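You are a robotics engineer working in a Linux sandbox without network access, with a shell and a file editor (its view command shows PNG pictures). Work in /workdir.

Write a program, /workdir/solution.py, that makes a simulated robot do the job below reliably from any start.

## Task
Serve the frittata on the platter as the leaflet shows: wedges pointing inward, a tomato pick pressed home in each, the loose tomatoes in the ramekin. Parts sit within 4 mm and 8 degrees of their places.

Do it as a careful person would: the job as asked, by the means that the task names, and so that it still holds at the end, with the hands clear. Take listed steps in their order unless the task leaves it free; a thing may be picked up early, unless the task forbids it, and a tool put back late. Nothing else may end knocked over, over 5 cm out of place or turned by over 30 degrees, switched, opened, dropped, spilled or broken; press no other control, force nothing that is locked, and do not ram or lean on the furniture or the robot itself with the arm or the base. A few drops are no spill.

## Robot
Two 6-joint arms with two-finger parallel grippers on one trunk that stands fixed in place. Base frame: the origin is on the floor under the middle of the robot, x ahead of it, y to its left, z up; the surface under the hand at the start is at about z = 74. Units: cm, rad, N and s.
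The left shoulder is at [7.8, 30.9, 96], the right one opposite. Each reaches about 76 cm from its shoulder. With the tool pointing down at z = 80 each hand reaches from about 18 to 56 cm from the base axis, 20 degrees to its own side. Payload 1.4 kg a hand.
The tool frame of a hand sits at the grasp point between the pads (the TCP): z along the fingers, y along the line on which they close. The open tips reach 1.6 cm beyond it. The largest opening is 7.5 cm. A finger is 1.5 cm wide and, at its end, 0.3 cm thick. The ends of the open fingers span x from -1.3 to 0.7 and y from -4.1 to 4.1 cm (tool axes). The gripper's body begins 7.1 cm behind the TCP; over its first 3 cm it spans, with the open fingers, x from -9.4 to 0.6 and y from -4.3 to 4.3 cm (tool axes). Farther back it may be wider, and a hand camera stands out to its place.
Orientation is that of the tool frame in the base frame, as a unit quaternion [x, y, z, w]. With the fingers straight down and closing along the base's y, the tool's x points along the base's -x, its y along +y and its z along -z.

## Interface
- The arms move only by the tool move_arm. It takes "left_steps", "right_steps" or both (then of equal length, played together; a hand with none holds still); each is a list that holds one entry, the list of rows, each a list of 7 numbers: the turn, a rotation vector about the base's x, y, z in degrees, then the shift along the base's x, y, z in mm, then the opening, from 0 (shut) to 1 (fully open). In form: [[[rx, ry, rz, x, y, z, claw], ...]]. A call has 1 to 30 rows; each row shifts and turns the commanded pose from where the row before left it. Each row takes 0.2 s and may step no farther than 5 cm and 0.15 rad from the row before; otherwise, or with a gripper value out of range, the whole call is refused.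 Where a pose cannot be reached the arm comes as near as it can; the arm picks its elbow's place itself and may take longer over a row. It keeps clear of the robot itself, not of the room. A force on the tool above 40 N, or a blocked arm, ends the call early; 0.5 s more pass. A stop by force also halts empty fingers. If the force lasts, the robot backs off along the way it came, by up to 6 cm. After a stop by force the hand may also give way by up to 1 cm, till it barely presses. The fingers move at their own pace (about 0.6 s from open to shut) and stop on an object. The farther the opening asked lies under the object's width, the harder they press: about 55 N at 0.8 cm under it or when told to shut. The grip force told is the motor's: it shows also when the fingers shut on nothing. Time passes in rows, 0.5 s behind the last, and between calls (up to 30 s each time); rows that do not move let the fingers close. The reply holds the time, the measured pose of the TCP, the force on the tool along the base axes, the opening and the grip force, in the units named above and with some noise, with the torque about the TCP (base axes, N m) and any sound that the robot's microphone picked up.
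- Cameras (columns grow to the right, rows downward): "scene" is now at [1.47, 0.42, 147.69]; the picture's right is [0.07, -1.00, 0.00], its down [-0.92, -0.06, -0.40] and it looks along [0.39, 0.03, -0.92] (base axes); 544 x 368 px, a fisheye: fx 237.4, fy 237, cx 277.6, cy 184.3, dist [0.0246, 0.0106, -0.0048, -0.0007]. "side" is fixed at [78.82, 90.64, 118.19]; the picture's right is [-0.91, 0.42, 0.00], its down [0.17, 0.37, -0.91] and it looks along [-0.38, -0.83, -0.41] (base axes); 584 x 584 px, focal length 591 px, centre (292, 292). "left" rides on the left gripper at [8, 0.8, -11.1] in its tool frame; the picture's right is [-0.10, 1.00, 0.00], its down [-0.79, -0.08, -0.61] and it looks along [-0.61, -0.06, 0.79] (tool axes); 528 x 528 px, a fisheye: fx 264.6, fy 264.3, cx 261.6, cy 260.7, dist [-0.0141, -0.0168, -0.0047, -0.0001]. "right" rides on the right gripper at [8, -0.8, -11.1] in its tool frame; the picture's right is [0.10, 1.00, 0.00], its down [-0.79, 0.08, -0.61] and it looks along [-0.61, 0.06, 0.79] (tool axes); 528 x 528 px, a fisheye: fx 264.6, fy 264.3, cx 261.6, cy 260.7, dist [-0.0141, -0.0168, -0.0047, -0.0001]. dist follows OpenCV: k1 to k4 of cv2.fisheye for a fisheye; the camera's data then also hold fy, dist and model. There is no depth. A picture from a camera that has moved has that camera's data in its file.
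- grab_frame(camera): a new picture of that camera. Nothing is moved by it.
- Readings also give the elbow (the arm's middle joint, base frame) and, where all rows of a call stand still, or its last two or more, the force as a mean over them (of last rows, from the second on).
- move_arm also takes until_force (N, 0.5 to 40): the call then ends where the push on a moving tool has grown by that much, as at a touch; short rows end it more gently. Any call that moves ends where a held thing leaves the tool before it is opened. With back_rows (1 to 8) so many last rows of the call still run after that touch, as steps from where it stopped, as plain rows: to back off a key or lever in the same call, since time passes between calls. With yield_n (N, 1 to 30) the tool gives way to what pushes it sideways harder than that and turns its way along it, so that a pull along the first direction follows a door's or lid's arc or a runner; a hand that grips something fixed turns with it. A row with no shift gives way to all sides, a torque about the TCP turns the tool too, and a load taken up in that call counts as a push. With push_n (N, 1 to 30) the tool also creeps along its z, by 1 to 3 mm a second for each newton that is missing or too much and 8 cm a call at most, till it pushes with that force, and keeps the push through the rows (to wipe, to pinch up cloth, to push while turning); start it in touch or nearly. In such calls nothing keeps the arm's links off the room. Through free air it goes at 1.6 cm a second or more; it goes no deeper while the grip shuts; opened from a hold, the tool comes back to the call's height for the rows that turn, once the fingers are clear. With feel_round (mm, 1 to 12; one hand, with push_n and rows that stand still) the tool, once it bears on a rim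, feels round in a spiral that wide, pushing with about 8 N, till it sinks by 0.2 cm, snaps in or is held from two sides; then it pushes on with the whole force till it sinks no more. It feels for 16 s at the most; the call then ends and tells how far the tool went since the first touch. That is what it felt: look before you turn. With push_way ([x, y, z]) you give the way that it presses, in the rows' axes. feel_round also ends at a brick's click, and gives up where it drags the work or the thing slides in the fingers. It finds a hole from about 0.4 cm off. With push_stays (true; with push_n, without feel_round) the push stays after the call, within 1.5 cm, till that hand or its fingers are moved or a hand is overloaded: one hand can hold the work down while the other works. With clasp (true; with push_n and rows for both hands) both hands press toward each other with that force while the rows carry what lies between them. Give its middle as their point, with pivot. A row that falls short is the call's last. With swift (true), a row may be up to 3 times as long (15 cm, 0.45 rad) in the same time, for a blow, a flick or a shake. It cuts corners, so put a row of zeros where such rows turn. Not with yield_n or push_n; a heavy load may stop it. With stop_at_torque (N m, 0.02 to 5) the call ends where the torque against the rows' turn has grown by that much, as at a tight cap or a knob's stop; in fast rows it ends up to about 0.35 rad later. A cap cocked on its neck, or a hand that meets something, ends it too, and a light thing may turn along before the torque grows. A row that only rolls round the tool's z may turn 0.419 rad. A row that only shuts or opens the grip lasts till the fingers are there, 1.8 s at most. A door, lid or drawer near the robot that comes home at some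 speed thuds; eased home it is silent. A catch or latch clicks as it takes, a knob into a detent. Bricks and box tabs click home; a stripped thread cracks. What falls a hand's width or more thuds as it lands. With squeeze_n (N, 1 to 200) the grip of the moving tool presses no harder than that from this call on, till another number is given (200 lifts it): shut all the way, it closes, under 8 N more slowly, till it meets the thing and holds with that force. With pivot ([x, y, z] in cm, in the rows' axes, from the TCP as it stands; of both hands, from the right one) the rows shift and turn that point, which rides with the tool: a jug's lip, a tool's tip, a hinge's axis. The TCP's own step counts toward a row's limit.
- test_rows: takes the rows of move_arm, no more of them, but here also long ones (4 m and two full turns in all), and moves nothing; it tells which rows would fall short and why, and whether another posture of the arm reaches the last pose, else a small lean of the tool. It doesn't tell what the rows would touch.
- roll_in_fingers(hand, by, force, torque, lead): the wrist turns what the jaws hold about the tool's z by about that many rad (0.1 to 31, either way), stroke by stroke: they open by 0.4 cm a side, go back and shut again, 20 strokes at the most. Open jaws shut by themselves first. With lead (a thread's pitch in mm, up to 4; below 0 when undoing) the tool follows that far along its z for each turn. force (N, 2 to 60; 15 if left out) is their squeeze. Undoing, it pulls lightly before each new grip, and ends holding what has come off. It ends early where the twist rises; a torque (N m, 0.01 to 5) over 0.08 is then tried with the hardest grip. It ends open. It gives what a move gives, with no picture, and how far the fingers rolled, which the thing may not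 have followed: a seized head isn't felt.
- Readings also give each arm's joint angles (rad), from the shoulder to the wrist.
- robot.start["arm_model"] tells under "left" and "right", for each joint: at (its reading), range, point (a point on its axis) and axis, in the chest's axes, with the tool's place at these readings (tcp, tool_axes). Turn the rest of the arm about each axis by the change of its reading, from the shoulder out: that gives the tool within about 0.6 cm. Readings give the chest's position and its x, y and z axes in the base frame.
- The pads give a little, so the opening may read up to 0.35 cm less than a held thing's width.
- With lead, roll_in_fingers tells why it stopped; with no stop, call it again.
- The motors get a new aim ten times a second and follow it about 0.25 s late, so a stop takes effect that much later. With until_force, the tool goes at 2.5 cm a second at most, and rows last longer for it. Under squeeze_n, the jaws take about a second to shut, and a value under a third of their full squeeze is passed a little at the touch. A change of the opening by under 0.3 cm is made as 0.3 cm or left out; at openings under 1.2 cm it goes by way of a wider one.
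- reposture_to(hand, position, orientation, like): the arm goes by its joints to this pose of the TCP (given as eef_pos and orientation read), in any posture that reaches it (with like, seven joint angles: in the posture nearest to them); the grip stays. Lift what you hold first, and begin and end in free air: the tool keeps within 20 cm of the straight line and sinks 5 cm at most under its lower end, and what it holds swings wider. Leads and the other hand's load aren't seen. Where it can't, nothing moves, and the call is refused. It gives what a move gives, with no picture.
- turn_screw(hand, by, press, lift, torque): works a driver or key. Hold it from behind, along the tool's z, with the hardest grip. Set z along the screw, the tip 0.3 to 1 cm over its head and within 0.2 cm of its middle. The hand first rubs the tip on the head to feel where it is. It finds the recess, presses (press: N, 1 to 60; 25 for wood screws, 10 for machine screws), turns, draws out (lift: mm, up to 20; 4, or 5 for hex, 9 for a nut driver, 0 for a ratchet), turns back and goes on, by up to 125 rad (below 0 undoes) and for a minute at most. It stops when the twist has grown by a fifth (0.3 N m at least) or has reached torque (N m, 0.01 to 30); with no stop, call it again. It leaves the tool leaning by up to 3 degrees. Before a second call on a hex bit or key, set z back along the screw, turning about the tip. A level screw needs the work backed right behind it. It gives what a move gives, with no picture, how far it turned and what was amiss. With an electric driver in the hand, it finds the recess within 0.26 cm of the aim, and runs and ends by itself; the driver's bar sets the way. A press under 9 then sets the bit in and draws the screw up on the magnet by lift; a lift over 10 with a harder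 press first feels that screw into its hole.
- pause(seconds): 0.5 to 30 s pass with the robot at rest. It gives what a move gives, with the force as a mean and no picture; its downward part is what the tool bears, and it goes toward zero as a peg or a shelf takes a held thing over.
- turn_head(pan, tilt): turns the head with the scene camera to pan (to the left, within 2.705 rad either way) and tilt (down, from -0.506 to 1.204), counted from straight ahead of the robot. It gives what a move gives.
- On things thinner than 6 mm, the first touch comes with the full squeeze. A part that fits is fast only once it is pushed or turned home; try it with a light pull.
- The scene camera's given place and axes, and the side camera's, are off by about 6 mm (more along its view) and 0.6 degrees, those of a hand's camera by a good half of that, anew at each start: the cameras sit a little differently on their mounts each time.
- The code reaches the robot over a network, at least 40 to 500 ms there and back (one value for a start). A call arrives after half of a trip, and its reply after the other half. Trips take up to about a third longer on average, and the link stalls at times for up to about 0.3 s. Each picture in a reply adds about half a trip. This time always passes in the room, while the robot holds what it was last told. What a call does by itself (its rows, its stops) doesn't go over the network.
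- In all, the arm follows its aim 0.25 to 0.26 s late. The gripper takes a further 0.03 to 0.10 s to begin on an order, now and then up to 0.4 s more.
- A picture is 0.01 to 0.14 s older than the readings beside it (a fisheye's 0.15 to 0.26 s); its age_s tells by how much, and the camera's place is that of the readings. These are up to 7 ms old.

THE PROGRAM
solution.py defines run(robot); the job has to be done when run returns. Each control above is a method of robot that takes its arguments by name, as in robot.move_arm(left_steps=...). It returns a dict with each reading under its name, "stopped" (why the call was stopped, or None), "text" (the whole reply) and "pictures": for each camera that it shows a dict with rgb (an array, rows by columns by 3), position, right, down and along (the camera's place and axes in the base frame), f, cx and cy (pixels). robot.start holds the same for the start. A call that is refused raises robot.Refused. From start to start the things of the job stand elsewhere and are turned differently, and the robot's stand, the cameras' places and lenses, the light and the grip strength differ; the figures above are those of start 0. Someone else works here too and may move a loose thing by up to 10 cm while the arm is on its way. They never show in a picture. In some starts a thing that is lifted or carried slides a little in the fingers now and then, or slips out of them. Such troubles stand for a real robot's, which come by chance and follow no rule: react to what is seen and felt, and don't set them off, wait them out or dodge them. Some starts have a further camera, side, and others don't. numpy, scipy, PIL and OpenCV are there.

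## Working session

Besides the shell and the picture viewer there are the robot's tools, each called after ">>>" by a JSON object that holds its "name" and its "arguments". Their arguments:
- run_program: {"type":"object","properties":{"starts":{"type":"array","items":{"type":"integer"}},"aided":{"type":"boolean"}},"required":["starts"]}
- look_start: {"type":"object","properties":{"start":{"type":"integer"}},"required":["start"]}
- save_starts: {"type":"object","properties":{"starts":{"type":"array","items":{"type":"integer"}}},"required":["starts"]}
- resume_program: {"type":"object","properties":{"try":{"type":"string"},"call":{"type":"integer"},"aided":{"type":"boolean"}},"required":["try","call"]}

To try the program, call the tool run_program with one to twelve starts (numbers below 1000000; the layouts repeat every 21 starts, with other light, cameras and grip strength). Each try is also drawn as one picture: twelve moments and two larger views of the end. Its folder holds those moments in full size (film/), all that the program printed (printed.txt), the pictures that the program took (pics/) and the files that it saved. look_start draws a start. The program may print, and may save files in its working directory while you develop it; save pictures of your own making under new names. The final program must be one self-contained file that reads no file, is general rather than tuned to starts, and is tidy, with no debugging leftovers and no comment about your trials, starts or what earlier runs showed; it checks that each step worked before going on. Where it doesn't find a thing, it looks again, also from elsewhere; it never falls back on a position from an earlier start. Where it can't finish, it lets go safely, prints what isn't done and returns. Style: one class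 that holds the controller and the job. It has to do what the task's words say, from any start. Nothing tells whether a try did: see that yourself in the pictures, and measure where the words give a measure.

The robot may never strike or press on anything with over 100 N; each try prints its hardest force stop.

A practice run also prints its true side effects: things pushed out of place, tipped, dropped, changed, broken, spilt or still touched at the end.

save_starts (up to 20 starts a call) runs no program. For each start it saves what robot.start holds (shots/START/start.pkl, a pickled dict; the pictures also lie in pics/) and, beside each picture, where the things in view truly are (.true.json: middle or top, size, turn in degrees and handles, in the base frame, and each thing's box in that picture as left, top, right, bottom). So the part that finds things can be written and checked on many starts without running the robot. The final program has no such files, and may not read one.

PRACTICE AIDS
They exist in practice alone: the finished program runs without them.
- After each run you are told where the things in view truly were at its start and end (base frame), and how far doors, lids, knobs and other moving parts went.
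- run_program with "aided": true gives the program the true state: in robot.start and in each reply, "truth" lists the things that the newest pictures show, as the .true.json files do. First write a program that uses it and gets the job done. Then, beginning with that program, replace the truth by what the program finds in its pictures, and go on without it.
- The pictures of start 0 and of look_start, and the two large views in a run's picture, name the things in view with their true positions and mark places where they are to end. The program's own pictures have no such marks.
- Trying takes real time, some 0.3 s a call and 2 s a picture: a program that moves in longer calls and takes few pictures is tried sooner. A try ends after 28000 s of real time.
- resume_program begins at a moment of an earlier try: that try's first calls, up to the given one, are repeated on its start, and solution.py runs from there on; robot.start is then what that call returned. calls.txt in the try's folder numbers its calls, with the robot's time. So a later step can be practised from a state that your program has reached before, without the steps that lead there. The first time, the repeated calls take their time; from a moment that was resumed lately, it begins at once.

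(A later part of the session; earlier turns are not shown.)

```bash
cd /workdir; cat src/h_job.py src/z_run.py; cat dev/wrap_dev.py
```

```text
    # ------------------------------------------------------------ the job

    def best_grasp(self, arms, things, places, limit):
        """A good grasp by one of the arms on one of the things, the first ones first; `places` tells where a thing is to go."""
        options = []
        for arm in arms:
            for thing in things:
                grasp = plan_grasp(self.scene, arm, thing, places(arm, thing), limit)
                if grasp:
                    grasp.cost += 1.5 * thing.tries
                    options.append(grasp)
                    if grasp.cost < 1.5:
                        break
            if any(grasp.cost < 3 for grasp in options):
                break
        return min(options, key=lambda grasp: grasp.cost, default=None)

    def fetch(self, arms, kind, places):
        """Takes up a thing of this kind and returns the arm that holds it; where none can be taken as it lies, makes one handier."""
        things = sorted(self.all(kind, home=False), key=lambda thing: norm(pos(thing.pose) - pos(self.platter.pose)))
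        things = self.strays(kind)[:1] or things
        grasp = self.best_grasp(arms, [thing for thing in things if not on_its_side(thing)], lambda arm, thing: places, 7)
        if grasp is None:
            self.make_handy(arms[0], things)
        return grasp.arm if grasp and self.take_up(grasp) else None

    def make_handy(self, user, things):
        """Moves one of the things to a free place near the arm that is to use it, or else gives one a push."""
        for wedge in filter(on_its_side, things):
            self.find_hole(user, wedge)
        grasp = self.best_grasp([user, self.other(user)], things, lambda arm, thing: spare_places(self.scene, arm, user, thing), 20)
        for thing in things:
            if thing.kind in SHOVES and (grasp is None or grasp.cost > 14 + 3 * thing.tries):
                push = plan_shove(self.scene, user, thing)
                if push:
                    return self.shove(user, push)
        if grasp is None:
            self.lose(things[0])
            raise RuntimeError("no %s can be reached" % things[0].kind)
        if self.take_up(grasp):
            self.lay_aside(grasp.arm, user)

    def find_hole(self, arm, wedge):
        """Looks at both faces of a wedge on its side, and turns its model so that the face with the hole is its top."""
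        flips, views = pose(about(0, FLIPS), np.zeros(3)), []
        for face in wedge.pose @ flips:
            self.travel(arm, viewpoint(self.scene, arm, apply(face, HOLE), (), unit(face[:3, 2] + 0.6 * UP), (4, 7)))
            views.append(self.look(arm))
        self.refit(views, [wedge], [wedge])
        depths = [hole_depth(views, face, but(self.scene.things, wedge)) for face in wedge.pose @ flips]
        wedge.pose, wedge.hole_seen = wedge.pose @ flips[np.argmax(depths)], np.ptp(depths) > 0.15

    def clear(self, things):
        """Lays one of these things aside; tells whether there was any."""
        for thing in things:
            if thing.tries < 4:
                thing.tries += 1
                self.make_handy(self.left if thing.kind == "wedge" else self.right, [thing])
                return True
        return False

    def bring_platter(self, goal):
        """Takes one step toward having the platter at a place."""
        lane = np.linspace(pos(self.platter.pose), goal, 12)
        beside = [thing for thing in self.all(*ORDER) if not rides(self.platter, thing)]
        if not self.clear(thing for thing in beside if in_the_way(thing, lane)):
            self.slide_platter(goal)
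            for thing in beside:
                if rim_gap(thing, lane) < 0.3:
                    self.lose(thing)

    def strays(self, *kinds):
        """The things of these kinds that lie on or against the platter, but not in their place."""
        return [thing for thing in self.all(*kinds, home=False) if rim_gap(thing, pos(self.platter.pose)) < 0.3]

    def serve(self, kind):
        ahead, aside, _ = pos(self.platter.pose) - self.scene.lane[-1]
        if not -4 < ahead < 2.5 or abs(aside) > 3.5:
            self.bring_platter(self.scene.lane[-1])
        elif not self.clear(self.strays(*ORDER[ORDER.index(kind) + 1:])):
            getattr(self, "serve_" + kind)()

    def serve_ramekin(self):
        if self.fetch([self.right], "ramekin", ramekin_places(self.platter)):
            self.set_down(self.right, lambda: ramekin_places(self.platter), [self.platter])

    def serve_tomato(self):
        ramekin = self.all("ramekin", home=True)[0]
        if self.fetch([self.right], "tomato", None):
            self.set_down(self.right, lambda: tomato_places(self.right, self.platter, ramekin, self.all("tomato")), [ramekin])

    def serve_wedge(self):
        """Fills the slot in which a wedge lies amiss, or else the farthest empty one."""
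        spots, strays = pos(slots(self.platter)), self.strays("wedge")[:1]
        costs = norm(spots - pos(strays[0].pose)) if strays else -norm(spots - self.left.base)
        for wedge in but(self.all("wedge"), *strays):
            costs[distance_to(wedge, spots) < 2.2] = np.inf

        def places():
            return choice(slots(self.platter)[[costs.argmin()]])

        if np.isinf(costs.min()):
            return self.make_handy(self.left, strays)
        arm = self.fetch(self.arms, "wedge", places())
        if arm:
            self.set_down(arm, places, [self.platter])

    def bare_wedges(self):
        return [wedge for wedge in self.all("wedge", home=True) if not pierced(wedge)]

    def serve_pick(self):
        arm = self.right
        wedge = max(self.bare_wedges(), key=lambda wedge: norm(pos(wedge.pose) - arm.base))
        if self.fetch([arm], "pick", None):
            self.pivot(arm)
            self.pierce(arm, wedge)

    def take_stock(self):
        """Marks what is in its place."""
        for pick, wedge in itertools.product(self.all("pick"), self.all("wedge")):
            if norm(pos(pick.pose) - apply(wedge.pose, PICK_SEAT)) < 0.3:
                self.scene.things, wedge.parts = but(self.scene.things, pick), PIERCED_WEDGE
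        for kind in ORDER:
            for thing in self.all(kind):
                thing.home = in_place(self.scene.things, self.platter, thing)

    def search(self, kind):
        self.searches[kind] += 1
        self.survey()

    def check(self):
        self.inspect(self.right, self.platter, 3)
        self.checked = True

    def next_step(self):
        """The name of the first thing that is still to be done and has not failed too often, and the method for it."""
        self.take_stock()
        ready = {"ramekin": True, "tomato": self.all("ramekin", home=True), "wedge": True, "pick": self.bare_wedges()}
        for kind in ORDER:
            if ready[kind] and self.failures[kind] < PATIENCE:
                if self.all(kind, home=False):
                    return kind, lambda: self.serve(kind)
                if missing(self.scene.things, kind) and self.searches[kind] < 2:
                    return kind, lambda: self.search(kind)
        return (None, None) if self.checked or self.failures["check"] >= PATIENCE else ("check", self.check)

    def recover(self):
        """Frees the hands after a step went wrong, and looks for whatever got lost."""
        for arm in self.arms:
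            if arm.load and (arm.gap < 0.4 * arm.grip or arm.squeeze < 0.5):
                self.lose_load(arm)
            if not arm.load and arm.squeeze > 0.5:
                self.fingers(arm, arm.gap + 1.4)
            if clearance(self.scene, arm, true_angles(arm)[None], arm.gap, load_points(arm))[0] < 1.5:
                self.rise(arm)
        for arm in self.arms:
            if arm.load:
                self.lay_aside(arm, arm)
        while self.lost:
            if missing(self.scene.things, self.lost[0].kind):
                self.seek(self.lost[0])
            del self.lost[:1]

    def step(self):
        """Does the next step; tells whether there was one."""
        name = "recovery"
        try:
            if self.failures[name] < PATIENCE and (self.troubled or self.lost):
                self.recover()
            self.troubled = False
            name, action = (None, None) if any(arm.load for arm in self.arms) else self.next_step()
            if name:
                self.checked = False
                action()
        except (RuntimeError, ValueError, self.robot.Refused) as trouble:
            print("trying again:", trouble)
            self.failures[name] += 1
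            self.troubled = True
        return name is not None

    def begin(self):
        self.survey()
        self.scene.lane = np.linspace(pos(self.platter.pose), workplace(self.scene, self.arms, self.platter), 12)

    def withdraw(self, arm):
        """Lowers and lets go of whatever the hand still holds, and takes the hand away."""
        try:
            if arm.load:
                height = apply(true_pose(arm), load_points(arm))[:, 2].min() - TABLE
                self.line(arm, shifted(true_pose(arm), -height * UP), touching=True)
                self.let_go(arm, arm.gap + 1.5)
            self.park(arm)
        except (RuntimeError, self.robot.Refused) as trouble:
            print("the %s hand is not clear: %s" % (arm.name, trouble))

    def report(self):
        served = Counter(thing.kind for thing in self.all(*ORDER, home=True))
        served["pick"] = sum(map(pierced, self.scene.things))
        undone = ["%s (%d of %d)" % (kind, COUNTS[kind] - served[kind], COUNTS[kind]) for kind in ORDER if served[kind] < COUNTS[kind]]
        print("not in place: " + ", ".join(undone) if undone else "the frittata is served")

    def do_job(self):
        try:
            self.begin()
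            for _ in range(MOST_STEPS):
                if not self.step():
                    break
        except (RuntimeError, self.robot.Refused) as trouble:
            print("giving up:", trouble)
        for arm in self.arms:
            self.withdraw(arm)
        self.report()


def run(robot):
    FrittataServer(robot).do_job()


import pickle, copy, os, json, time, glob, traceback, sys
np.set_printoptions(precision=2, suppress=True, linewidth=220)
DBG = None
def dbg(*a):
    print(*a, file=DBG, flush=True)
class Counting:
    def __init__(s, robot, n): s.r, s.n, s.start, s.Refused, s.truth, s.clock = robot, n, robot.start, robot.Refused, [], 0
    def __getattr__(s, name):
        f = getattr(s.r, name)
        def call(**k):
            r = f(**k); s.n += 1; s.clock = r.get("clock", s.clock)
            if r.get("truth"): s.truth = r["truth"]
            for ln in r["text"].split("\n"):
                if name != "grab_frame" and not ln.startswith(('clock', 'left_', 'right_', 'chest', 'head pan', 'left joints allow', 'right joints allow', 'stops so far')): dbg('   TEXT', s.n, ln[:200])
            return r
        return call
def yawd(T): return round(float(np.degrees(heading(T[:3, 0]))), 1)
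class Dev(FrittataServer):
    def say(s, *a): dbg('[%d %.0fs]' % (s.robot.n, s.robot.clock), *a)
    def truth_of(s, t):
        m = [u for u in s.robot.truth if u['name'].split()[-1] == t.kind]
        if not m: return ''
        u = min(m, key=lambda u: norm(np.array(u['centre']) - pos(t.pose)))
        return 'true %s %s/%s' % (u['centre'], u['yaw'], u['tilt'])
    def overlay(s, view, tag):
        k = 1.5; im = cv2.resize((255 * (view.rgb[..., ::-1] / 255.) ** .75).astype(np.uint8), None, fx=k, fy=k, interpolation=cv2.INTER_CUBIC)
        for t in s.scene.things + [a.load for a in s.arms if a.load]:
            for part in t.parts:
                P, _ = outline(part, apply(inverse(t.pose), pos(view.eye)))
                for p in project(view, apply(t.pose, P))[::2]: cv2.circle(im, tuple(np.int32((p.clip(-999, 2000) * k - .5) * 16)), 12, (255, 255, 0), -1, cv2.LINE_AA, 4)
        os.makedirs('ov', exist_ok=True); cv2.imwrite('ov/%04d_%s.jpg' % (s.robot.n, tag), im)
    def observe(s, arm, focus=(), loose=(), *a, **k):
        before = [t.pose for t in focus]; held = arm.held; s.seen = None
        state = copy.deepcopy(dict(arms=s.arms, things=s.scene.things, focus=focus, loose=loose, platter=s.platter))
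        try: return super().observe(arm, focus, loose, *a, **k)
        finally:
            v = s.seen; s.overlay(v, arm.name[0])
            os.makedirs('obs', exist_ok=True); pickle.dump((state, arm.name, s.pic, s.robot.truth), open('obs/%04d.pkl' % s.robot.n, 'wb'))
            s.say('  obs', arm.name[0], 'slack', v.slack * 1e3, *['| %s %s %s d%s m%.2f/%d %s' % (t.kind, pos(t.pose), yawd(t.pose), twist_to(b, t.pose) * [57, 57, 57, 1, 1, 1], t.match, t.due, s.truth_of(t)) for t, b in zip(focus, before)],
                  *(['| HELD %s at %s d%s m%.2f/%d b%.0f %s' % (pos(arm.held), pos(true_pose(arm) @ arm.held), twist_to(held, arm.held) * [57, 57, 57, 1, 1, 1], arm.load.match, arm.load.due, np.degrees(tip_angle(arm.held)), s.truth_of(arm.load))] if arm.load else []))
    def inspect(s, arm, thing, *a):
        b = thing.pose; s.views = []; s.pics = []; state = copy.deepcopy(dict(arms=s.arms, things=s.scene.things, platter=s.platter, thing=thing))
        try: super().inspect(arm, thing, *a)
        finally:
            os.makedirs('ins', exist_ok=True); pickle.dump((state, arm.name, s.pics, [v.way for v in s.views], s.robot.truth), open('ins/%04d.pkl' % s.robot.n, 'wb'))
            for i, v in enumerate(s.views): s.overlay(v, 'i%d' % i)
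            L = inverse(s.platter.pose) @ thing.pose; k = (np.floor(heading(pos(L)) / SECTOR) + .5) * SECTOR
            s.say('  INSPECT', thing.kind, 'd', twist_to(b, thing.pose) * [57, 57, 57, 1, 1, 1], 'm%.2f/%d' % (thing.match, thing.due), 'local', pos(L) @ about(2, k) - [9.08, 0, 2.1] if thing.kind == 'wedge' else pos(L), '%.0f' % np.degrees(wrap(heading(L[:3, 0]) - k)), 'platter', pos(s.platter.pose), yawd(s.platter.pose), 'elev', [round(np.degrees(np.arcsin(unit(pos(v.eye) - pos(thing.pose))[2]))) for v in s.views]); s.views = []
    def sight_pick(s, arm):
        b = arm.held; s.views = []; s.pics = []; state = copy.deepcopy(dict(arms=s.arms, things=s.scene.things))
        try: super().sight_pick(arm)
        finally:
            arm.load.pose = s.views[0].tool @ arm.held; v = s.views[1]; v.slack = v.arm.slack; v.tool, v.eye = mounted(v, v.arm.flaws)
            for i, v in enumerate(s.views): s.overlay(v, 's%d' % i)
            os.makedirs('two', exist_ok=True); pickle.dump((state, s.pics, s.robot.truth), open('two/%04d.pkl' % s.robot.n, 'wb'))
            s.say('  SIGHT', pos(arm.held), 'b%.0f->%.0f' % tuple(np.degrees([tip_angle(b), tip_angle(arm.held)])), 'y%.2f' % arm.held[1, 2], 'at', pos(arm.load.pose), 'tilt %.0f' % np.degrees(np.arccos(arm.load.pose[2, 2])), s.truth_of(arm.load), 'hs', v.slack * 1e3)
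    def line(s, arm, goal, *a, **k):
        super().line(arm, goal, *a, **k)
        if arm.load and arm.load.kind == 'pick': s.say('  line lack', pos(goal @ arm.held) - pos(true_pose(arm) @ arm.held), s.reply[arm.name + '_ft_force'])
    def look(s, arm):
        s.pic = s.robot.grab_frame(camera=arm.name)["pictures"][arm.name]; s.pics = getattr(s, 'pics', [])[-4:] + [s.pic]; s.seen = make_view(s.pic, arm, s.other(arm)); arm.reading = s.seen.reading; s.views = getattr(s, 'views', [])[-4:] + [s.seen]; return s.seen
    def follow(s, arms, paths, touching=False, **k):
        pre = [dict(hand=a.name, n=s.robot.n, q0=a.reading, c0=a.command, w0=a.way, t0=true_angles(a), goal=np.array(p)[-1], rows=len(p), touching=touching) for a, p in zip(arms, paths)]
        try: super().follow(arms, paths, touching, **k)
        finally:
            with open('follow.pkl', 'ab') as f:
                for a, d in zip(arms, pre): pickle.dump(dict(d, q1=a.reading, c1=a.command, w1=a.way, t1=true_angles(a), F=s.reply[a.name + '_ft_force'], loads=joint_loads(a, a.reading)), f)
    def send(s, arms, commands, **k):
        r = super().send(arms, commands, **k)
        if getattr(s, 'pressing', 0): a = arms[0]; s.say('  press', s.reply[a.name + '_ft_force'], apply(true_pose(a), pos(a.held)))
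        if getattr(s, 'verbose', 0):
            a = arms[0]; J = jacobian(a, a.reading, FINGERTIP); dq = a.command - a.reading
            s.say('   send', a.name[0], apply(true_pose(a), FINGERTIP), 'dq', dq * 1e3, 'F', np.linalg.lstsq(J[:3].T, dq * STIFFNESS, rcond=None)[0], s.reply[a.name + '_ft_force'], a.gap)
        return r
    def settle(s, arm, goal, *a, **k):
        n = s.robot.n; super().settle(arm, goal, *a, **k); p = a[1] if len(a) > 1 else PAD; s.say('  settle', arm.name[0], s.robot.n - n, apply(goal, p) - apply(true_pose(arm), p))
    def fingers(s, arm, gap, *a):
        super().fingers(arm, gap, *a); s.say('  fingers %.2f' % gap, *a, (arm.gap, arm.squeeze))
    def find_hole(s, arm, wedge):
        s.views = []
        try: super().find_hole(arm, wedge)
        finally:
            for i, v in enumerate(s.views): s.overlay(v, 'h%d' % i)
            s.say('  HOLE', [hole_depth(s.views, wedge.pose @ pose(about(0, a), np.zeros(3)), but(s.scene.things, wedge)) for a in FLIPS], wedge.hole_seen, wedge.pose[:3, 2], 'm%.2f' % wedge.match)
    def press_home(s, arm):
        s.pressing = True
        try: super().press_home(arm)
        finally: s.pressing = False
    def take_up(s, g):
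        R = rot(g.tool) @ DOWNWARD; bank = np.arcsin(R[2, 1]); yaw = heading(R[:, 1]) - np.pi / 2; m = (about(2, yaw) @ about(0, bank)).T @ R
        s.say('TAKE', g.arm.name, g.thing.kind, pos(g.thing.pose), 'gap %.1f cost %.1f' % (g.gap, g.cost), 'ybt', np.degrees([wrap(yaw), bank, np.arctan2(m[2, 0], m[0, 0])]).round(), 'at', apply(inverse(g.thing.pose) @ g.tool, PAD), 'I' * g.thing.inspected); return super().take_up(g)
    def choose_release(s, arm, places):
        r = super().choose_release(arm, places); s.say('  release', pos(r.frame), yawd(r.frame), 'gap %.1f cost %.1f' % (r.gap, r.cost)); return r
    def tr(s, tag=''):
        s.robot.grab_frame(camera='scene'); T = s.robot.truth; p = [u for u in T if 'platter' in u['name']][0]; a = np.radians(p['yaw'] + 90); out = []
        for u in T:
            d = np.array(u['centre']) - p['centre']
            if 'wedge' in u['name'] and norm(d[:2]) < 13:
                k = int(np.floor((heading(d) - a) / SECTOR)) % 6; mid = (k + .5) * SECTOR + a; out.append((k, *((d @ about(2, mid))[:2] - [9.08, 0]).round(1).tolist(), round(np.degrees(wrap(np.radians(u['yaw']) - mid)))))
        s.say('TR', tag, p['centre'], p['yaw'], sorted(out))
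    def save(s):
        for a in s.arms: a.seen = None
        d = {k: v for k, v in vars(s).items() if k not in ('robot', 'seen', 'pic', 'reply', 'views', 'pics')}; d['scene'] = Record(things=s.scene.things, field=None, lane=s.scene.lane); d['reply'] = {k: v for k, v in s.reply.items() if k != 'pictures'}
        if getattr(s, 'field_id', None) != id(s.scene.field):
            s.field_id = id(s.scene.field); s.field_file = d['field_file'] = os.path.abspath('field%d.npy' % s.robot.n); np.save(s.field_file, s.scene.field.astype(np.float16))
        os.makedirs('ck', exist_ok=True); pickle.dump((s.robot.n, d), open('ck/%04d.pkl' % s.robot.n, 'wb'))
for name in ('pivot', 'pierce', 'true_up', 'slide_platter', 'shove', 'seek', 'survey', 'recover', 'lay_aside', 'set_down', 'park'):
    def make(name):
        def f(s, *a, **k):
            s.say(name.upper()); return getattr(FrittataServer, name)(s, *a, **k)
        return f
    setattr(Dev, name, make(name))
def run(robot):
    global DBG
    DBG = open('dbg.txt', 'w'); cfg = json.load(open('/workdir/dev/cfg.json')); t0 = time.time()
    if robot.start["clock"] > 0.5:
        n, d = pickle.load(open(cfg['resume'], 'rb')); s = Dev.__new__(Dev); vars(s).update(d); s.robot = Counting(robot, n)
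        s.checked = False; s.searches = getattr(s, 'searches', Counter())
        s.scene.field = np.load(s.field_file).astype(np.float32); s.field_id = id(s.scene.field)
        for t in s.scene.things: t.parts = PIERCED_WEDGE if pierced(t) else SHAPES[t.kind]
        for t in s.scene.things: t.hole_seen = False; t.inspected = getattr(t, 'inspected', False)
        for a in s.arms: a.midlines = getattr(a, 'midlines', [0.0])
        for a in s.arms: a.rival = arm_spheres(s.other(a), joint_angles(s.other(a), HOME[s.other(a).name]))
        if n == 48: s.scene.lane = np.linspace(pos(s.platter.pose), workplace(s.scene, s.arms, s.platter), 12)
    else:
        s = Dev(Counting(robot, 0)); s.begin(); s.say('found', {k: len(s.all(k)) for k in COUNTS}, pos(s.platter.pose), yawd(s.platter.pose), s.scene.lane[-1])
    import builtins; old = builtins.print
    def both(*a, **k):
        if 'file' not in k: s.say('PRINT', *a)
        old(*a, **k)
    globals()['print'] = both
    try:
        if cfg.get('script'): exec(open(cfg["script"]).read(), dict(globals(), s=s))
        else:
            for i in range(cfg.get('steps', 200)):
                s.save(); s.say('STEP', i, {k: len(s.all(k, home=True)) for k in ORDER}, sum(map(pierced, s.scene.things)), 'real %.0f' % (time.time() - t0))
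                if not s.step(): break
                if sum(s.failures.values()) > cfg.get('fails', 99): break
            s.save(); [s.withdraw(a) for a in s.arms]; s.report(); s.tr('end')
        s.save()
    except Exception:
        dbg(traceback.format_exc()); old(traceback.format_exc()[-700:])
    old('calls', s.robot.n, [len(s.all(k, home=True)) for k in ORDER[:3]], sum(map(pierced, s.scene.things)), 'real %.0f' % (time.time() - t0))
```

```bash
cd /workdir; sed -n 84,198p src/d_plan.py
```

```text
    at, banks, shallow = pos(thing.pose), deg(np.arange(-32, 33, 8)), 0
    if thing.kind == "ramekin":
        around, spare, flip, skew, bank, tilt = grid(deg(np.arange(0, 360, 15)), [2.2], FLIPS, deg([-30, -15, 0, 15, 30]), 2 * banks[2:-2], TILTS)
        seats = pose(about(2, around) @ about(0, -FLARE), at + 3.8 * polar(around + np.pi / 2) + 2.2 * UP)
        widths, costs = 0.4, (skew / 0.3) ** 2 + (bank / 0.25) ** 2
    elif on_its_side(thing):
        spare, flip, skew, bank, tilt = grid([1.9], FLIPS, deg([-12, 0, 12]), banks[1:-1], TILTS)
        seats = pose(about(2, heading(thing.pose[:3, 2]) + np.pi / 2), apply(thing.pose, [2.1, 0.7 * np.sign(thing.pose[2, 1]), 0]))
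        widths, costs = 2.5, (skew / 0.25) ** 2 + (bank / 0.22) ** 2
    elif thing.kind == "wedge":
        # A wedge is safest between its two corners. Its tapered sides may slide out; there the fingers bear with
        # that edge of theirs which is nearest to the wide end.
        along, rise, spare, flip, skew, bank, tilt = grid([0.6, 1.4, 2.3, CORNERS], [0, 0.4], [1.4, 2.3], FLIPS, deg([-10, 0, 10]), banks[1:-1], TILTS)
        edges = apply(placed(tool_rotation(flip, 0 * bank, tilt), PAD, (rise - 0.1)[:, None] * UP), FINGER_EDGES)
        high, low = (np.where(edges[..., 2] < level, edges[..., 0], -9).max(1) for level in (1.1, 0.1))
        bearing = np.where(along < CORNERS, high, np.mean(edges[..., 0], 1, where=edges[..., 2] < 1.1))
        seats = thing.pose @ pose(np.eye(3), np.c_[along - bearing, 0 * along, rise - 0.1])
        widths = 2.85 + 0.56 * along
        costs = (skew / 0.2) ** 2 + (bank / 0.22) ** 2 + rise + (along < CORNERS) * (2 + (along - 1.4) ** 2 + 2 * (high - low) ** 2)
    elif thing.kind == "tomato":
        rise, shallow, spare, flip, skew, bank, tilt = grid([0, 0.2, 0.35], [0, 1], [0.8, 1.6], FLIPS, deg(np.arange(-90, 90, 10)), banks, TILTS)
        seats, widths, costs = pose(np.eye(3), at + rise[:, None] * UP), 2.3, (bank / 0.4) ** 2 + (rise / 0.25) ** 2
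    else:
        # A pick is taken by its tomato or else by its slice. On the thin stick the fingers would land with their full squeeze.
        spot, rise, spare, flip, skew, bank, tilt = grid(range(4), [0, 0.25], [0.9, 1.7], FLIPS, deg(np.arange(-40, 41, 10)), banks, TILTS)
        along, shallow, widths, costs = np.array([[0, 0, 2.3, 0], [0.3, 0, 2.3, 0.3], [0.2, 1, 2.3, 4], [-0.6, 0, 2.62, 2]])[spot].T
        skew *= 1 + thing.pose[2, 2] ** 2
        seats = pose(about(2, heading(thing.pose[:3, 2])), at + np.outer(along, thing.pose[:3, 2]) + rise[:, None] * UP)
        costs = costs + (bank / 0.4) ** 2
    tools = seats @ placed(tool_rotation(flip + skew, bank, tilt), PAD + np.outer(shallow, FINGERTIP - PAD), np.zeros(3))
    if thing.kind == "pick":
        lift = np.maximum(TABLE + 0.03 - hand_points(tools, widths + spare, HAND[HAND[:, 2] > 1.5])[..., 2].min(1), 0)
        tools, rise = shifted(tools, np.outer(lift, UP)), rise + lift
        held = inverse(tools) @ thing.pose
        costs += (held[:, 1, 2] / 0.25) ** 2 + np.where(rise < 0.55, (rise / 0.25) ** 2, np.inf) + 2 * (along >= 0) * pinches_slice(held)
    return Record(tools=tools, widths=widths + 0 * spare, gaps=widths + spare, costs=costs + 3 * shallow + 0.5 * (tilt - 0.25) ** 2)


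def has_shifted(thing, before):
    """Whether a thing lies so differently that a grasp does not fit any more; a pick's lean does not matter."""
    tilt = 5 * (thing.kind != "pick")
    return norm(twist_to(before, thing.pose) * [tilt, tilt, 5, 1, 1, 1]) > 1.2


def plan_grasp(scene, arm, thing, places=None, limit=np.inf):
    """The best grasp from which the thing can go to one of the places; with none given, a pick is to be pivoted."""
    options = grasps(thing)
    costs = options.costs + entry_strain(arm, options.tools)
    able = costs < limit
    tools, gaps, costs = options.tools[able], options.gaps[able], costs[able]
    holds, ends = inverse(thing.pose) @ tools, tools.copy()
    if places:
        onward = np.full(len(tools), np.inf)
        for frame, cost in zip(places.frames, places.costs):
            totals = cost + strain(arm, joint_angles(arm, frame @ holds))
            ends[totals < onward], onward = frame @ holds[totals < onward], np.minimum(onward, totals)
        costs = costs + onward
    elif thing.kind == "pick":
        held = inverse(holds)
        costs[(tip_angle(held) < deg(40)) | (tip_angle(held) > MOST_TIP_ANGLE - deg(8)) | (np.abs(held[:, 1, 2]) > 0.3) | (norm(pos(held) - PAD) > 0.45)] = np.inf

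    def surcharge(k):
        extra = crowding(entry_room(scene, arm, tools[k], gaps[k]))
        if places and places.firm:
            free = np.isfinite(extra)
            extra[free] += crowding(entry_room(without(scene, thing), arm, ends[k[free]], gaps[k[free]]) + 0.1)
        return extra

    best, cost = cheapest(np.where(costs < limit, costs, np.inf), surcharge)
    return None if cost >= limit else Record(arm=arm, thing=thing, tool=tools[best], gap=gaps[best], width=options.widths[able][best], cost=cost)


def choice(frames, costs=0.0, firm=True):
    """Places to which a thing may go; if they are not firm, there are more of their kind."""
    return Record(frames=frames, costs=costs + np.zeros(len(frames)), firm=firm)


def plan_release(scene, arm, places):
    """The best of the places for what the hand holds, and how wide to open there."""
    place, spare = grid(np.arange(len(places.frames)), [1.8, 1.2, 0.7])
    tools = places.frames[place] @ inverse(arm.held)
    costs = places.costs[place] + entry_strain(arm, tools) + 0.5 * (1.8 - spare) ** 2
    costs += 0.7 * np.abs(joint_angles(arm, shifted(tools, HOVER * UP)) - arm.reading).max(1)
    best, cost = cheapest(costs, lambda k: crowding(entry_room(scene, arm, tools[k], arm.gap + spare[k]) + 0.1))
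    return None if best is None else Record(frame=places.frames[place[best]], gap=arm.gap + spare[best], cost=cost)


def on_platter(platter, angle, radius, height):
    return platter.pose @ pose(about(2, angle), radius * polar(angle) + height * UP)


def slots(platter):
    return on_platter(platter, (np.arange(6) + 0.5) * SECTOR, WEDGE_PLACE, FLOOR + 1.3)


def nearest_slot(platter, wedge):
    return min(slots(platter), key=lambda slot: norm(pos(slot) - pos(wedge.pose)))


def ramekin_places(platter):
    return choice(on_platter(platter, deg(np.arange(0.0, 360, 10)), 0, FLOOR))


def tomato_places(arm, platter, ramekin, tomatoes):
    """Places in the ramekin beside the tomatoes there: the leaflet's square, from the far side, and as low as can be."""
    angle, drop = grid(deg(np.arange(0, 360, 15)), [0.1, 0.5, 0.9, 1.3, 1.8])
    spots = pos(ramekin.pose) + 1.75 * polar(angle + heading(platter.pose[:3, 0])) + (1.58 + drop[:, None]) * UP
    costs = 0.6 * drop ** 2 + 2 * np.sin(2 * angle) ** 2 - 0.15 * (norm(spots[:, :2] - arm.base[:2]) - norm(pos(ramekin.pose)[:2] - arm.base[:2]))
    for tomato in tomatoes:
        away = spots - pos(tomato.pose)
        costs += np.where(norm(away) < 2.4, np.inf, 4 * np.maximum(2.5 - norm(away[:, :2]), 0) ** 2)
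    spot, yaw, bank, tilt = grid(np.flatnonzero(np.isfinite(costs)), deg(np.arange(-60, 61, 20)), deg([-15, 0, 15]), deg(np.arange(10, 46, 7)))
    rotations = tool_rotation(heading(pos(ramekin.pose) - arm.base) + yaw, bank, tilt)
    return choice(pose(rotations @ rot(arm.held), spots[spot]), costs[spot] + bank ** 2)
```

```bash
cd /workdir; cat src/f_look.py; cat src/c_room.py; cat lg.sh tk.sh rs.sh
```

```text
    # ------------------------------------------------------------ looking

    def all(self, *kinds, home=None):
        return [thing for thing in self.scene.things if thing.kind in kinds and home in (None, thing.home)]

    def look(self, arm):
        view = make_view(self.robot.grab_frame(camera=arm.name)["pictures"][arm.name], arm, self.other(arm))
        arm.reading = view.reading
        return view

    def survey(self):
        """Looks over the whole table, finds the things, maps all else and calibrates the arms."""
        views, things = [], self.scene.things
        for arm in self.arms:
            if things:
                self.park(arm)
            arm.claw = 1.0
            self.swing(arm, joint_angles(arm, HOME[arm.name]))
        for shift in (0, 3, -3)[:1 if things else 3]:
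            for arm in self.arms:
                for q in survey_postures(arm, np.array([-abs(shift), shift, abs(shift)])):
                    self.swing(arm, q)
                    views.append(self.look(arm))
                self.swing(arm, joint_angles(arm, HOME[arm.name]))
                arm.table = table_colour([view for view in views if view.arm is arm])
            things[:] = still_there(views, things, self.arms)
            make_out(views, things, self.arms)
            if not any(missing(things, kind) for kind in COUNTS):
                break
        for arm in self.arms:
            arm.flaw_mean, arm.flaw_hold = arm.flaws, 1e6 * np.diag(FLAW_SPREAD ** -2)
        if not self.all("platter"):
            raise RuntimeError("the platter was not found")
        self.platter, self.lost = self.all("platter")[0], []
        align_ribs(views, self.platter, but(things, self.platter))
        self.scene.field = distance_field(map_heights(views, things))
        return views

    def lose(self, thing):
        self.scene.things = but(self.scene.things, thing)
        self.lost.append(thing)

    def lose_load(self, arm):
        arm.load.pose = true_pose(arm) @ arm.held
        self.lost.append(arm.load)
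        arm.load = None

    def seek(self, thing):
        """Looks for a lost thing around its last place, and then over the whole table."""
        point, views = np.r_[thing.pose[:2, 3], TABLE + 1], []
        arm = min(self.arms, key=lambda arm: norm(point - arm.base))
        area = (norm(MAP - point) < 25) & (self.scene.field[..., 0] > 0)
        wanted, arm.claw = {thing.kind, "pick" if pierced(thing) else thing.kind}, 1.0
        for count in range(5 if thing.kind != "platter" else 0):
            self.travel(arm, viewpoint(self.scene, arm, point, views, distances=(8, 12) if count < 3 else (14, 18)))
            views.append(self.look(arm))
            for found in find_things(views, self.scene.things, area) if count in (2, 4) else []:
                found.tries = thing.tries
                self.scene.things.append(found)
                wanted.discard(found.kind)
            if not wanted:
                return
        self.survey()

    def move_platter(self, frame):
        for thing in [thing for thing in self.scene.things if rides(self.platter, thing)]:
            thing.pose = frame @ inverse(self.platter.pose) @ thing.pose
        self.platter.pose = frame

    def observe(self, arm, focus=(), loose=(), reach=30, felt=False):
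        """Takes a picture where the hand is, and fits what it holds, the things in focus and the hand's own place to it."""
        view = self.look(arm)
        if arm.load:
            arm.load.pose = view.tool @ arm.held
        self.refit([view], focus, loose, [arm.load] if arm.load else [], reach, felt)
        arm.slack = view.slack
        if arm.load:
            self.refit_load(arm, view)
        return view

    def refit_load(self, arm, view):
        """Fits what the hand holds anew, since it may have slid in the fingers."""
        load = arm.load
        load.pose = view.tool @ arm.held
        pin_depth(tie(load, 0.08, 0.08, 0.15, 0.15), view)
        if load.kind == "pick":
            # Its outline tells too little of its lean toward the camera.
            load.hold[:3, :3] += np.outer(view.tool[:3, 1], view.tool[:3, 1]) / 0.004 ** 2
        adjust([view], [load], (6, 3, 1.5), self.scene.things, reach=16)
        share = load.shown / len(outline(load.parts[0], UP * 99)[0])
        if share > 0.4 and load.match > 0.6:
            arm.held = inverse(view.tool) @ load.pose
            if share > 0.52 and load.kind != "ramekin":
                arm.midlines.append(off_midline(load, arm.held))
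        arm.held = centred(arm, load, arm.held)
        load.pose = view.tool @ arm.held

    def refit(self, views, focus=(), loose=(), others=(), reach=30, felt=False):
        """Fits the things in focus anew, of which the loose ones may be a little off; those around them are landmarks.

        A thing in focus that is not found counts as lost, unless the fingers have just felt it.
        """
        things, leeway = self.scene.things, 0.03 * len(views) ** 2
        near = [thing for thing in things if among(thing, focus) or any(
            norm(pos(thing.pose) - pos(view.tool)) < 14 + 1.5 * thing.parts[0].size for view in views)]
        before = [thing.pose for thing in near]

        def tied(thing):
            hold_still(thing, among(thing, loose), leeway)
            return pin_depth(thing, views[0]) if felt and among(thing, focus) and held_by_sides(thing, views[0].tool) else thing

        for thing in loose:
            adjust(views, [tied(thing)], (5, 2.5), [*others, *but(things, thing)], reach)
        adjust(views, [tied(thing) for thing in near], (4, 2, 1.2), [*others, *but(things, *near)],
               arms=[arm for arm in self.arms if any(view.arm is arm for view in views)])
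        kept = focus if len(views) > 1 else loose
        if among(self.platter, kept):
            align_ribs(views, self.platter, [*others, *but(things, self.platter)])
        after, gone = [thing.pose for thing in near], [thing for thing in focus if vanished(thing, things) and not felt]
        for thing, frame in zip(near, before):
            thing.pose = frame
        for thing in gone:
            if reach < 30 or not among(thing, loose):
                return self.refit(views, focus, [*but(loose, thing), thing], others)
            self.lose(thing)
            raise RuntimeError("the %s is not where it was" % thing.kind)
        for thing, frame in sorted(zip(near, after), key=lambda pair: pair[0] is not self.platter):
            if among(thing, kept) and among(thing, focus) and clearly_seen(thing):
                if thing is self.platter:
                    self.move_platter(frame)
                thing.pose = frame

    def inspect(self, arm, thing, count=2):
        """Looks down on a thing from several sides and fits it anew; on the platter also all that is served there."""
        views = []
        for _ in range(count):
            self.travel(arm, viewpoint(self.scene, arm, pos(thing.pose), views))
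            views.append(self.look(arm))
        served = [self.platter, *self.all("ramekin", "wedge", home=True)]
        self.refit(views, [thing, *served] if rim_gap(thing, pos(self.platter.pose)) < 0 else [thing], [thing])
        if thing.kind in ("wedge", "ramekin") and thing.match < 0.78:
            # One end of it may have come to rest on something.
            tipped = thing.pose @ placed(about(1, deg([22, 10])), HEEL, HEEL) if thing.kind == "wedge" else [shifted(thing.pose, 0.4 * UP)]
            rival = fitted(views, thing.kind, tipped, but(self.scene.things, thing))
            if rival.match > thing.match + 0.1:
                thing.pose, thing.match = rival.pose, rival.match
        if not clearly_seen(thing):
            self.lose(thing)
            raise RuntimeError("the %s is not seen clearly" % thing.kind)
        thing.inspected = True

    def sight_pick(self, arm):
        """Fits the pick in a hand to the pictures of both hands, at whatever angle it is."""
        views, rivals = [self.look(arm), self.look(self.other(arm))], []
        for angle in tip_angle(arm.held), *deg([25, 45, 65, 90, 115]):
            remount(views)
            pick = make_thing("pick", views[0].tool @ pose(about(1, angle - tip_angle(arm.held)) @ rot(arm.held), pos(arm.held)))
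            adjust(views, [tie(pick, 0.3, 0.3, 0.3, 0.3)], (5, 3, 1.5, 1.2), reach=10, arms=self.arms)
            rivals.append(Record(score=pick.shown * pick.match, held=inverse(views[0].tool) @ pick.pose, slack=views[1].slack))
        best = max(rivals, key=lambda rival: rival.score)
        if best.score < 20:
            raise RuntimeError("the pick is not seen in the hand")
        arm.held, self.other(arm).slack = best.held, best.slack


# ---------------------------------------------------------------- obstacles

TALL = 30.0
BODY_MIDDLE, BODY_HALF = np.array([0.0, 0.0, 80.0]), np.array([18.0, 46.5, 9.0])


def unknown_heights():
    """What is taken for granted before the survey: the room above the middle of the table is free."""
    return np.where((MAP[..., 0] > 72) | (MAP[..., 1] < -43.5), TALL, 8.0)


def strangeness(view, things):
    """For each pixel, from 0 to 1: how unlike wood its colour is, and the same with dark patches counted in."""
    yellow, red, light = np.moveaxis(view.colour - view.arm.table, -1, 0)
    coloured = np.max([-yellow / 0.14, -red / 0.07, (yellow - np.maximum(red, 0)) / 0.2, red / 0.35], 0)
    dark = cv2.morphologyEx(light, cv2.MORPH_BLACKHAT, np.ones((35, 35))) / 0.4
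    known = np.zeros(light.shape, np.uint8)
    for part, frame in parts_of(things):
        cv2.fillPoly(known, [np.int32(project(view, apply(frame, outline(part, apply(inverse(frame), pos(view.eye)))[0])))], 1)
    return np.clip(2 * np.dstack([coloured, np.maximum(coloured, dark)]) - 1.3, 0, 1) * (1 - cv2.dilate(known, np.ones((5, 5))))[..., None]


def map_heights(views, things):
    """The height of whatever else stands on the table: up to where many views see bare wood through it."""
    heights, left = np.zeros(MAP.shape[:2] + (2,)), np.ones(MAP.shape[:2], bool)
    for part, frame in parts_of(things):
        spots = (apply(frame, part.points) - MAP[0, 0])[:, 1::-1] / CELL
        left &= cv2.fillConvexPoly(np.zeros(left.shape), cv2.convexHull(np.int32(spots.round())), 1) == 0
    left = np.dstack([ndimage.binary_erosion(left, iterations=2, border_value=1)] * 2)
    blockers = parts_of(thing for thing in things if thing.kind in ("ramekin", "wedge"))
    images = [strangeness(view, things) for view in views]
    for level in np.r_[0.8:8:0.8, 9:TALL:2]:
        cells = left[..., 1].copy()
        points, covered, total, weights = MAP[cells] + level * UP, 0, 0, 1e-4
        for view, image in zip(views, images):
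            pixels, seen = in_sight(view, points, blockers)
            weight = (seen / norm(points - pos(view.eye)))[:, None]
            total, weights = total + weight * sample(image, pixels), weights + weight
            covered += in_sight(view, points)[1][:, None]
        left[cells] &= np.where(covered > 1, total > 0.6 * weights, unknown_heights()[cells][:, None] > level)
        left = ndimage.binary_opening(left, np.ones((2, 2, 1)))
        heights[left] = level + (0.8 if level < 8 else 2)
    # The robot's own body shows behind the map's near edge. What is merely dark and flat is a shadow.
    heights[:10] = heights[10]
    return np.where(heights[..., 1] > 3.5, heights[..., 1], heights[..., 0])


def distance_field(heights):
    """The distance to the nearest obstacle, up to 7 cm, in layers above the table."""
    flat = np.array([cv2.distanceTransform((heights <= z).astype(np.uint8), cv2.DIST_L2, 5) for z in np.arange(0, TALL, CELL)])
    flat = np.clip((flat - 1) * CELL, -CELL, 7)
    field = flat.copy()
    for i in range(1, int(7 / CELL)):
        field[i:] = np.minimum(field[i:], np.hypot(flat[:-i], (i - 0.5) * CELL))
    return np.moveaxis(field, 0, -1)


def room_around(scene, points, radii=0.0):
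    """The distance from points or spheres to the mapped obstacles, the robot's body, the things and the table.

    The table's top is known best of all, so it counts as a little farther off than it is.
    """
    flat = points.reshape(-1, 3)
    room = ndimage.map_coordinates(scene.field, ((flat - MAP[0, 0]) / CELL).T, order=1, mode="nearest")
    room = np.minimum(room, (np.abs(flat - BODY_MIDDLE) - BODY_HALF).max(1) - 1.5)
    low = np.flatnonzero(flat[:, 2] < TABLE + 13)
    for thing in scene.things:
        span = max(norm(part.middle) + part.size for part in thing.parts) + 4
        near = low[norm(flat[low] - pos(thing.pose)) < span]
        room[near] = np.minimum(room[near], distance_to(thing, flat[near]))
    return np.minimum(room.reshape(points.shape[:-1]) - radii, np.maximum(2 * (points[..., 2] - radii - TABLE) + 0.1, -1))


def clearance(scene, arm, q, gap, load=None):
    """For each posture, the least room around the hand, the links and the points of a load, given in the tool's frame.

    The other arm counts as parked.
    """
    tools, (links, radii) = tool_pose(arm, q), link_spheres(arm, q)
    points, radii = [hand_points(tools, gap), links], np.r_[HAND[:, 3], radii]
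    if load is not None:
        points, radii = points + [apply(tools, load)], np.r_[radii, np.zeros(len(load))]
    return np.minimum(room_around(scene, np.concatenate(points, -2), radii).min(-1), apart(arm_spheres(arm, q), arm.rival) - 6.5)


def apart(spheres, other_spheres):
    (mine, my_radii), (theirs, their_radii) = spheres, other_spheres
    return (norm(mine[..., :, None, :] - theirs[..., None, :, :]) - my_radii[:, None] - their_radii).min((-1, -2))
#!/bin/bash
# lg.sh RUN [from call] [to call] [width]
f=/workdir/runs/$1/dbg.txt; [ -f $f ] || f=$(ls -d /workdir/runs/$1*/dbg.txt | tail -1)
sed 's/slack \[[^]]*\]//; s/  */ /g; s/\[ /[/g; s/ \]/]/g' $f | awk -v a=${2:-0} -v b=${3:-99999} '{ if (match($0,/^\[[0-9]+/)) n=substr($0,2,RLENGTH-1)+0; if (n>=a && n<=b) print }' | cut -c1-${4:-330}
#!/bin/bash
# tk.sh RUN: compact story of a run
/workdir/lg.sh $1 | grep "TAKE\|fingers\|PRINT\|TEXT\|SHOVE\|INSPECT\|SEEK\|SURVEY\|LAY_ASIDE\|SLIDE" | python3 -c "
import sys,re
out=''
for l in sys.stdin:
    n=re.match(r'\[(\d+)',l); n=n[1] if n else ''
    if 'TAKE' in l:
        m=re.search(r'TAKE (.)\w+ (\w+) \[(\S+) (\S+) (\S+)\] gap \S+ cost (\S+)',l); out+='\n%s %s %s (%.0f,%.0f,%.1f) c%s'%(n,m[1],m[2],*map(float,m.groups()[2:5]),m[6]); k=0
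    elif 'fingers' in l:
        m=re.search(r'\((\S+), (\S+)\)',l)
        if float(m[2])>0.45 or len(re.findall(r'200',l)): out+=' %s/%s'%m.groups() if float(m[2])>0.45 else ' o'
    elif 'INSPECT' in l:
        m=re.search(r'INSPECT (\w+).*m(\S+)/\d+ local \[(\S+) (\S+) (\S+)\] (\S+)',l); out+=' I(%s %s %s %s)'%m.groups()[2:] if m[1]=='wedge' and abs(float(m[3]))<3 else ' I'
    elif 'PRINT' in l: out+=' !%s:%s'%(n,l.split('PRINT')[1].replace('trying again: ','').replace('; the commanded pose is now the measured one','').strip()[:60])
    elif 'TEXT' in l: out+=' '+(l.split('heard:')[1].strip() if 'heard' in l else 'T')
    else: out+=' '+l.split()[-1]
print(out)"
#!/bin/bash
# rs.sh RUN CALL [steps] [fails] [script]
cd /workdir; f=$(ls -d runs/$1*/ck/$(printf %04d $2).pkl); echo "{\"resume\":\"/workdir/$f\",\"steps\":${3:-200},\"fails\":${4:-2},\"script\":\"$5\"}" > dev/cfg.json; cat dev/cfg.json; ./mk.sh dev
```

```bash
cd /workdir; ls runs/068_start32; head -30 runs/068_start32/calls.txt; wc -l runs/068_*/calls.txt; cat runs/068_start32/printed.txt; diff -r src_bak12 src_bak13
```

```text
calls.txt
film
film.png
pics
printed.txt
solution.py
1 4.9 s move_arm
2 8.0 s move_arm
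3 11.1 s move_arm
4 11.4 s grab_frame
5 16.8 s move_arm
6 17.1 s grab_frame
7 23.2 s move_arm
8 23.6 s grab_frame
9 27.7 s move_arm
10 28.0 s grab_frame
11 33.5 s move_arm
12 33.9 s grab_frame
13 37.6 s move_arm
14 37.9 s grab_frame
15 41.8 s move_arm
16 42.2 s grab_frame
17 46.9 s move_arm
18 47.2 s grab_frame
19 54.1 s move_arm
20 54.5 s grab_frame
21 60.5 s move_arm
22 60.8 s grab_frame
23 66.1 s move_arm
24 66.5 s grab_frame
25 72.9 s move_arm
26 76.5 s move_arm
27 76.8 s grab_frame
28 81.9 s move_arm
29 82.2 s grab_frame
30 88.1 s move_arm
  2747 runs/068_start100/calls.txt
  1436 runs/068_start20/calls.txt
   912 runs/068_start21/calls.txt
  3358 runs/068_start22/calls.txt
  1118 runs/068_start23/calls.txt
  2763 runs/068_start31/calls.txt
  1002 runs/068_start32/calls.txt
  1223 runs/068_start33/calls.txt
   982 runs/068_start36/calls.txt
   974 runs/068_start38/calls.txt
   843 runs/068_start48/calls.txt
  1399 runs/068_start76/calls.txt
 18757 total
trying again: the hand is not on the rim
the frittata is served
diff -r src_bak12/e_motion.py src_bak13/e_motion.py
20c20
< LEAST_GAP = 0.17
---
> LEAST_GAP = 0.2
147c147,149
<         A mere limit on the squeeze can be passed at the touch, by enough to dent food.
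---
>         A mere limit on the squeeze can be passed at the touch, by enough to dent food. The fingers go by whole
>         millimetres, counted from where they were last shut, and press on hard if they end half a millimetre
>         short of the order; so the order lies almost that much over the millimetre that is meant.
151,152c153
<             # The fingers go by whole millimetres, and by three more if that leaves them short of the order.
<             self.fingers(arm, max(arm.gap - round(arm.gap - aim, 1) + 0.02, LEAST_GAP))
---
>             self.fingers(arm, max(round(aim, 1), LEAST_GAP) + 0.045)
diff -r src_bak12/g_handle.py src_bak13/g_handle.py
13c13
<         arm.claw, thing.tries = grasp.gap / FULL_GAP, thing.tries + 1
---
>         arm.claw, thing.tries = 0.0, thing.tries + 1
14a15
>         self.fingers(arm, grasp.gap)
```

View /workdir/runs/068_start32/film.png

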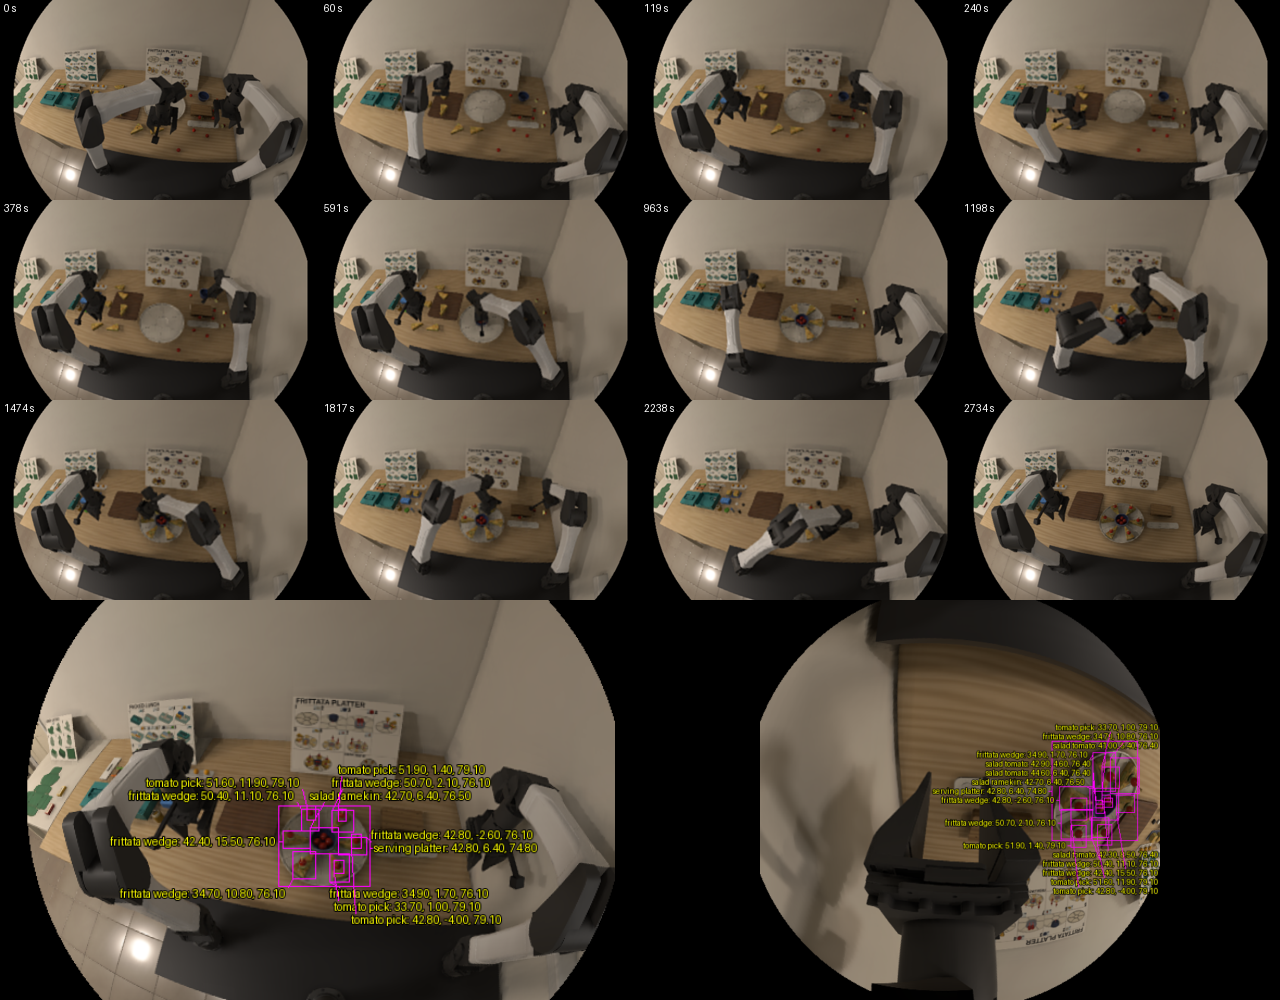

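```bash
cd /workdir; cat runs/068_start22/printed.txt | cut -c1-150; echo; cat runs/068_start33/printed.txt| cut -c1-150; echo;  cat runs/068_start20/printed.txt| cut -c1-150; echo; cat runs/068_start76/printed.txt| cut -c1-150; ls runs/068_start32/pics | head -50 | tr '\n' ' '; ls runs/068_start32/film
```

```text
trying again: stopped in row 8 (left hand): the held thing left the tool; the commanded pose is now the measured one
trying again: the wedge is not where it was
trying again: the wedge is not seen clearly
trying again: the pick has shifted
trying again: the pick has shifted
trying again: the pick is not seen in the hand
trying again: the grip on the wedge failed
trying again: the grip on the wedge failed
trying again: the grip on the wedge failed
trying again: the pick is not seen in the hand
trying again: stopped in row 12 (right hand): the held thing left the tool; the commanded pose is now the measured one
trying again: the wedge is not where it was
trying again: the wedge cannot be set down as it is held
trying again: the wedge is not where it was
trying again: the grip on the pick failed
trying again: the pick has shifted
trying again: the grip on the pick failed
trying again: the pick missed the hole
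trying again: a pose was out of reach
trying again: the pick missed the hole
trying again: stopped in row 9 (right hand): the held thing left the tool; the commanded pose is now the measured one
trying again: the wedge has shifted
trying again: the wedge is not seen clearly
trying again: the pick is not seen clearly
trying again: the pick missed the hole
trying again: the pick missed the hole
not in place: pick (2 of 6)

trying again: stopped in row 7 (right hand): the force on the tool passed its limit at 40 N (the readings are from after the stop); the commanded pose
trying again: the pick does not turn in the fingers
trying again: the wedge is not where it was
trying again: stopped in row 7 (left hand): the held thing left the tool; the commanded pose is now the measured one
the frittata is served

trying again: the grip on the wedge failed
trying again: the grip on the wedge failed
trying again: the grip on the wedge failed
trying again: the grip on the pick failed
trying again: the pick has shifted
the frittata is served

trying again: the hand is not on the rim
trying again: the pick missed the hole
trying again: the wedge is not where it was
trying again: the wedge is not where it was
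trying again: the wedge is not where it was
trying again: the pick has shifted
trying again: stopped in row 7 (left hand): the held thing left the tool; the commanded pose is now the measured one
the frittata is served
000_left.json 000_left.png 000_right.json 000_right.png 000_scene.json 000_scene.png 000_side.json 000_side.png 005_left.json 005_left.png 008_left.json 008_left.png 011_left.json 011_left.png 013_left.json 013_left.png 016_left.json 016_left.png 018_left.json 018_left.png 021_left.json 021_left.png 024_left.json 024_left.png 027_left.json 027_left.png 030_left.json 030_left.png 033_left.json 033_left.png 037_right.json 037_right.png 040_right.json 040_right.png 043_right.json 043_right.png 046_right.json 046_right.png 048_right.json 048_right.png 051_right.json 051_right.png 054_right.json 054_right.png 056_right.json 056_right.png 059_right.json 059_right.png 061_right.json 061_right.png 00_0s.png
01_60s.png
02_119s.png
03_240s.png
04_378s.png
05_591s.png
06_963s.png
07_1198s.png
08_1474s.png
09_1817s.png
10_2238s.png
11_2734s.png
```

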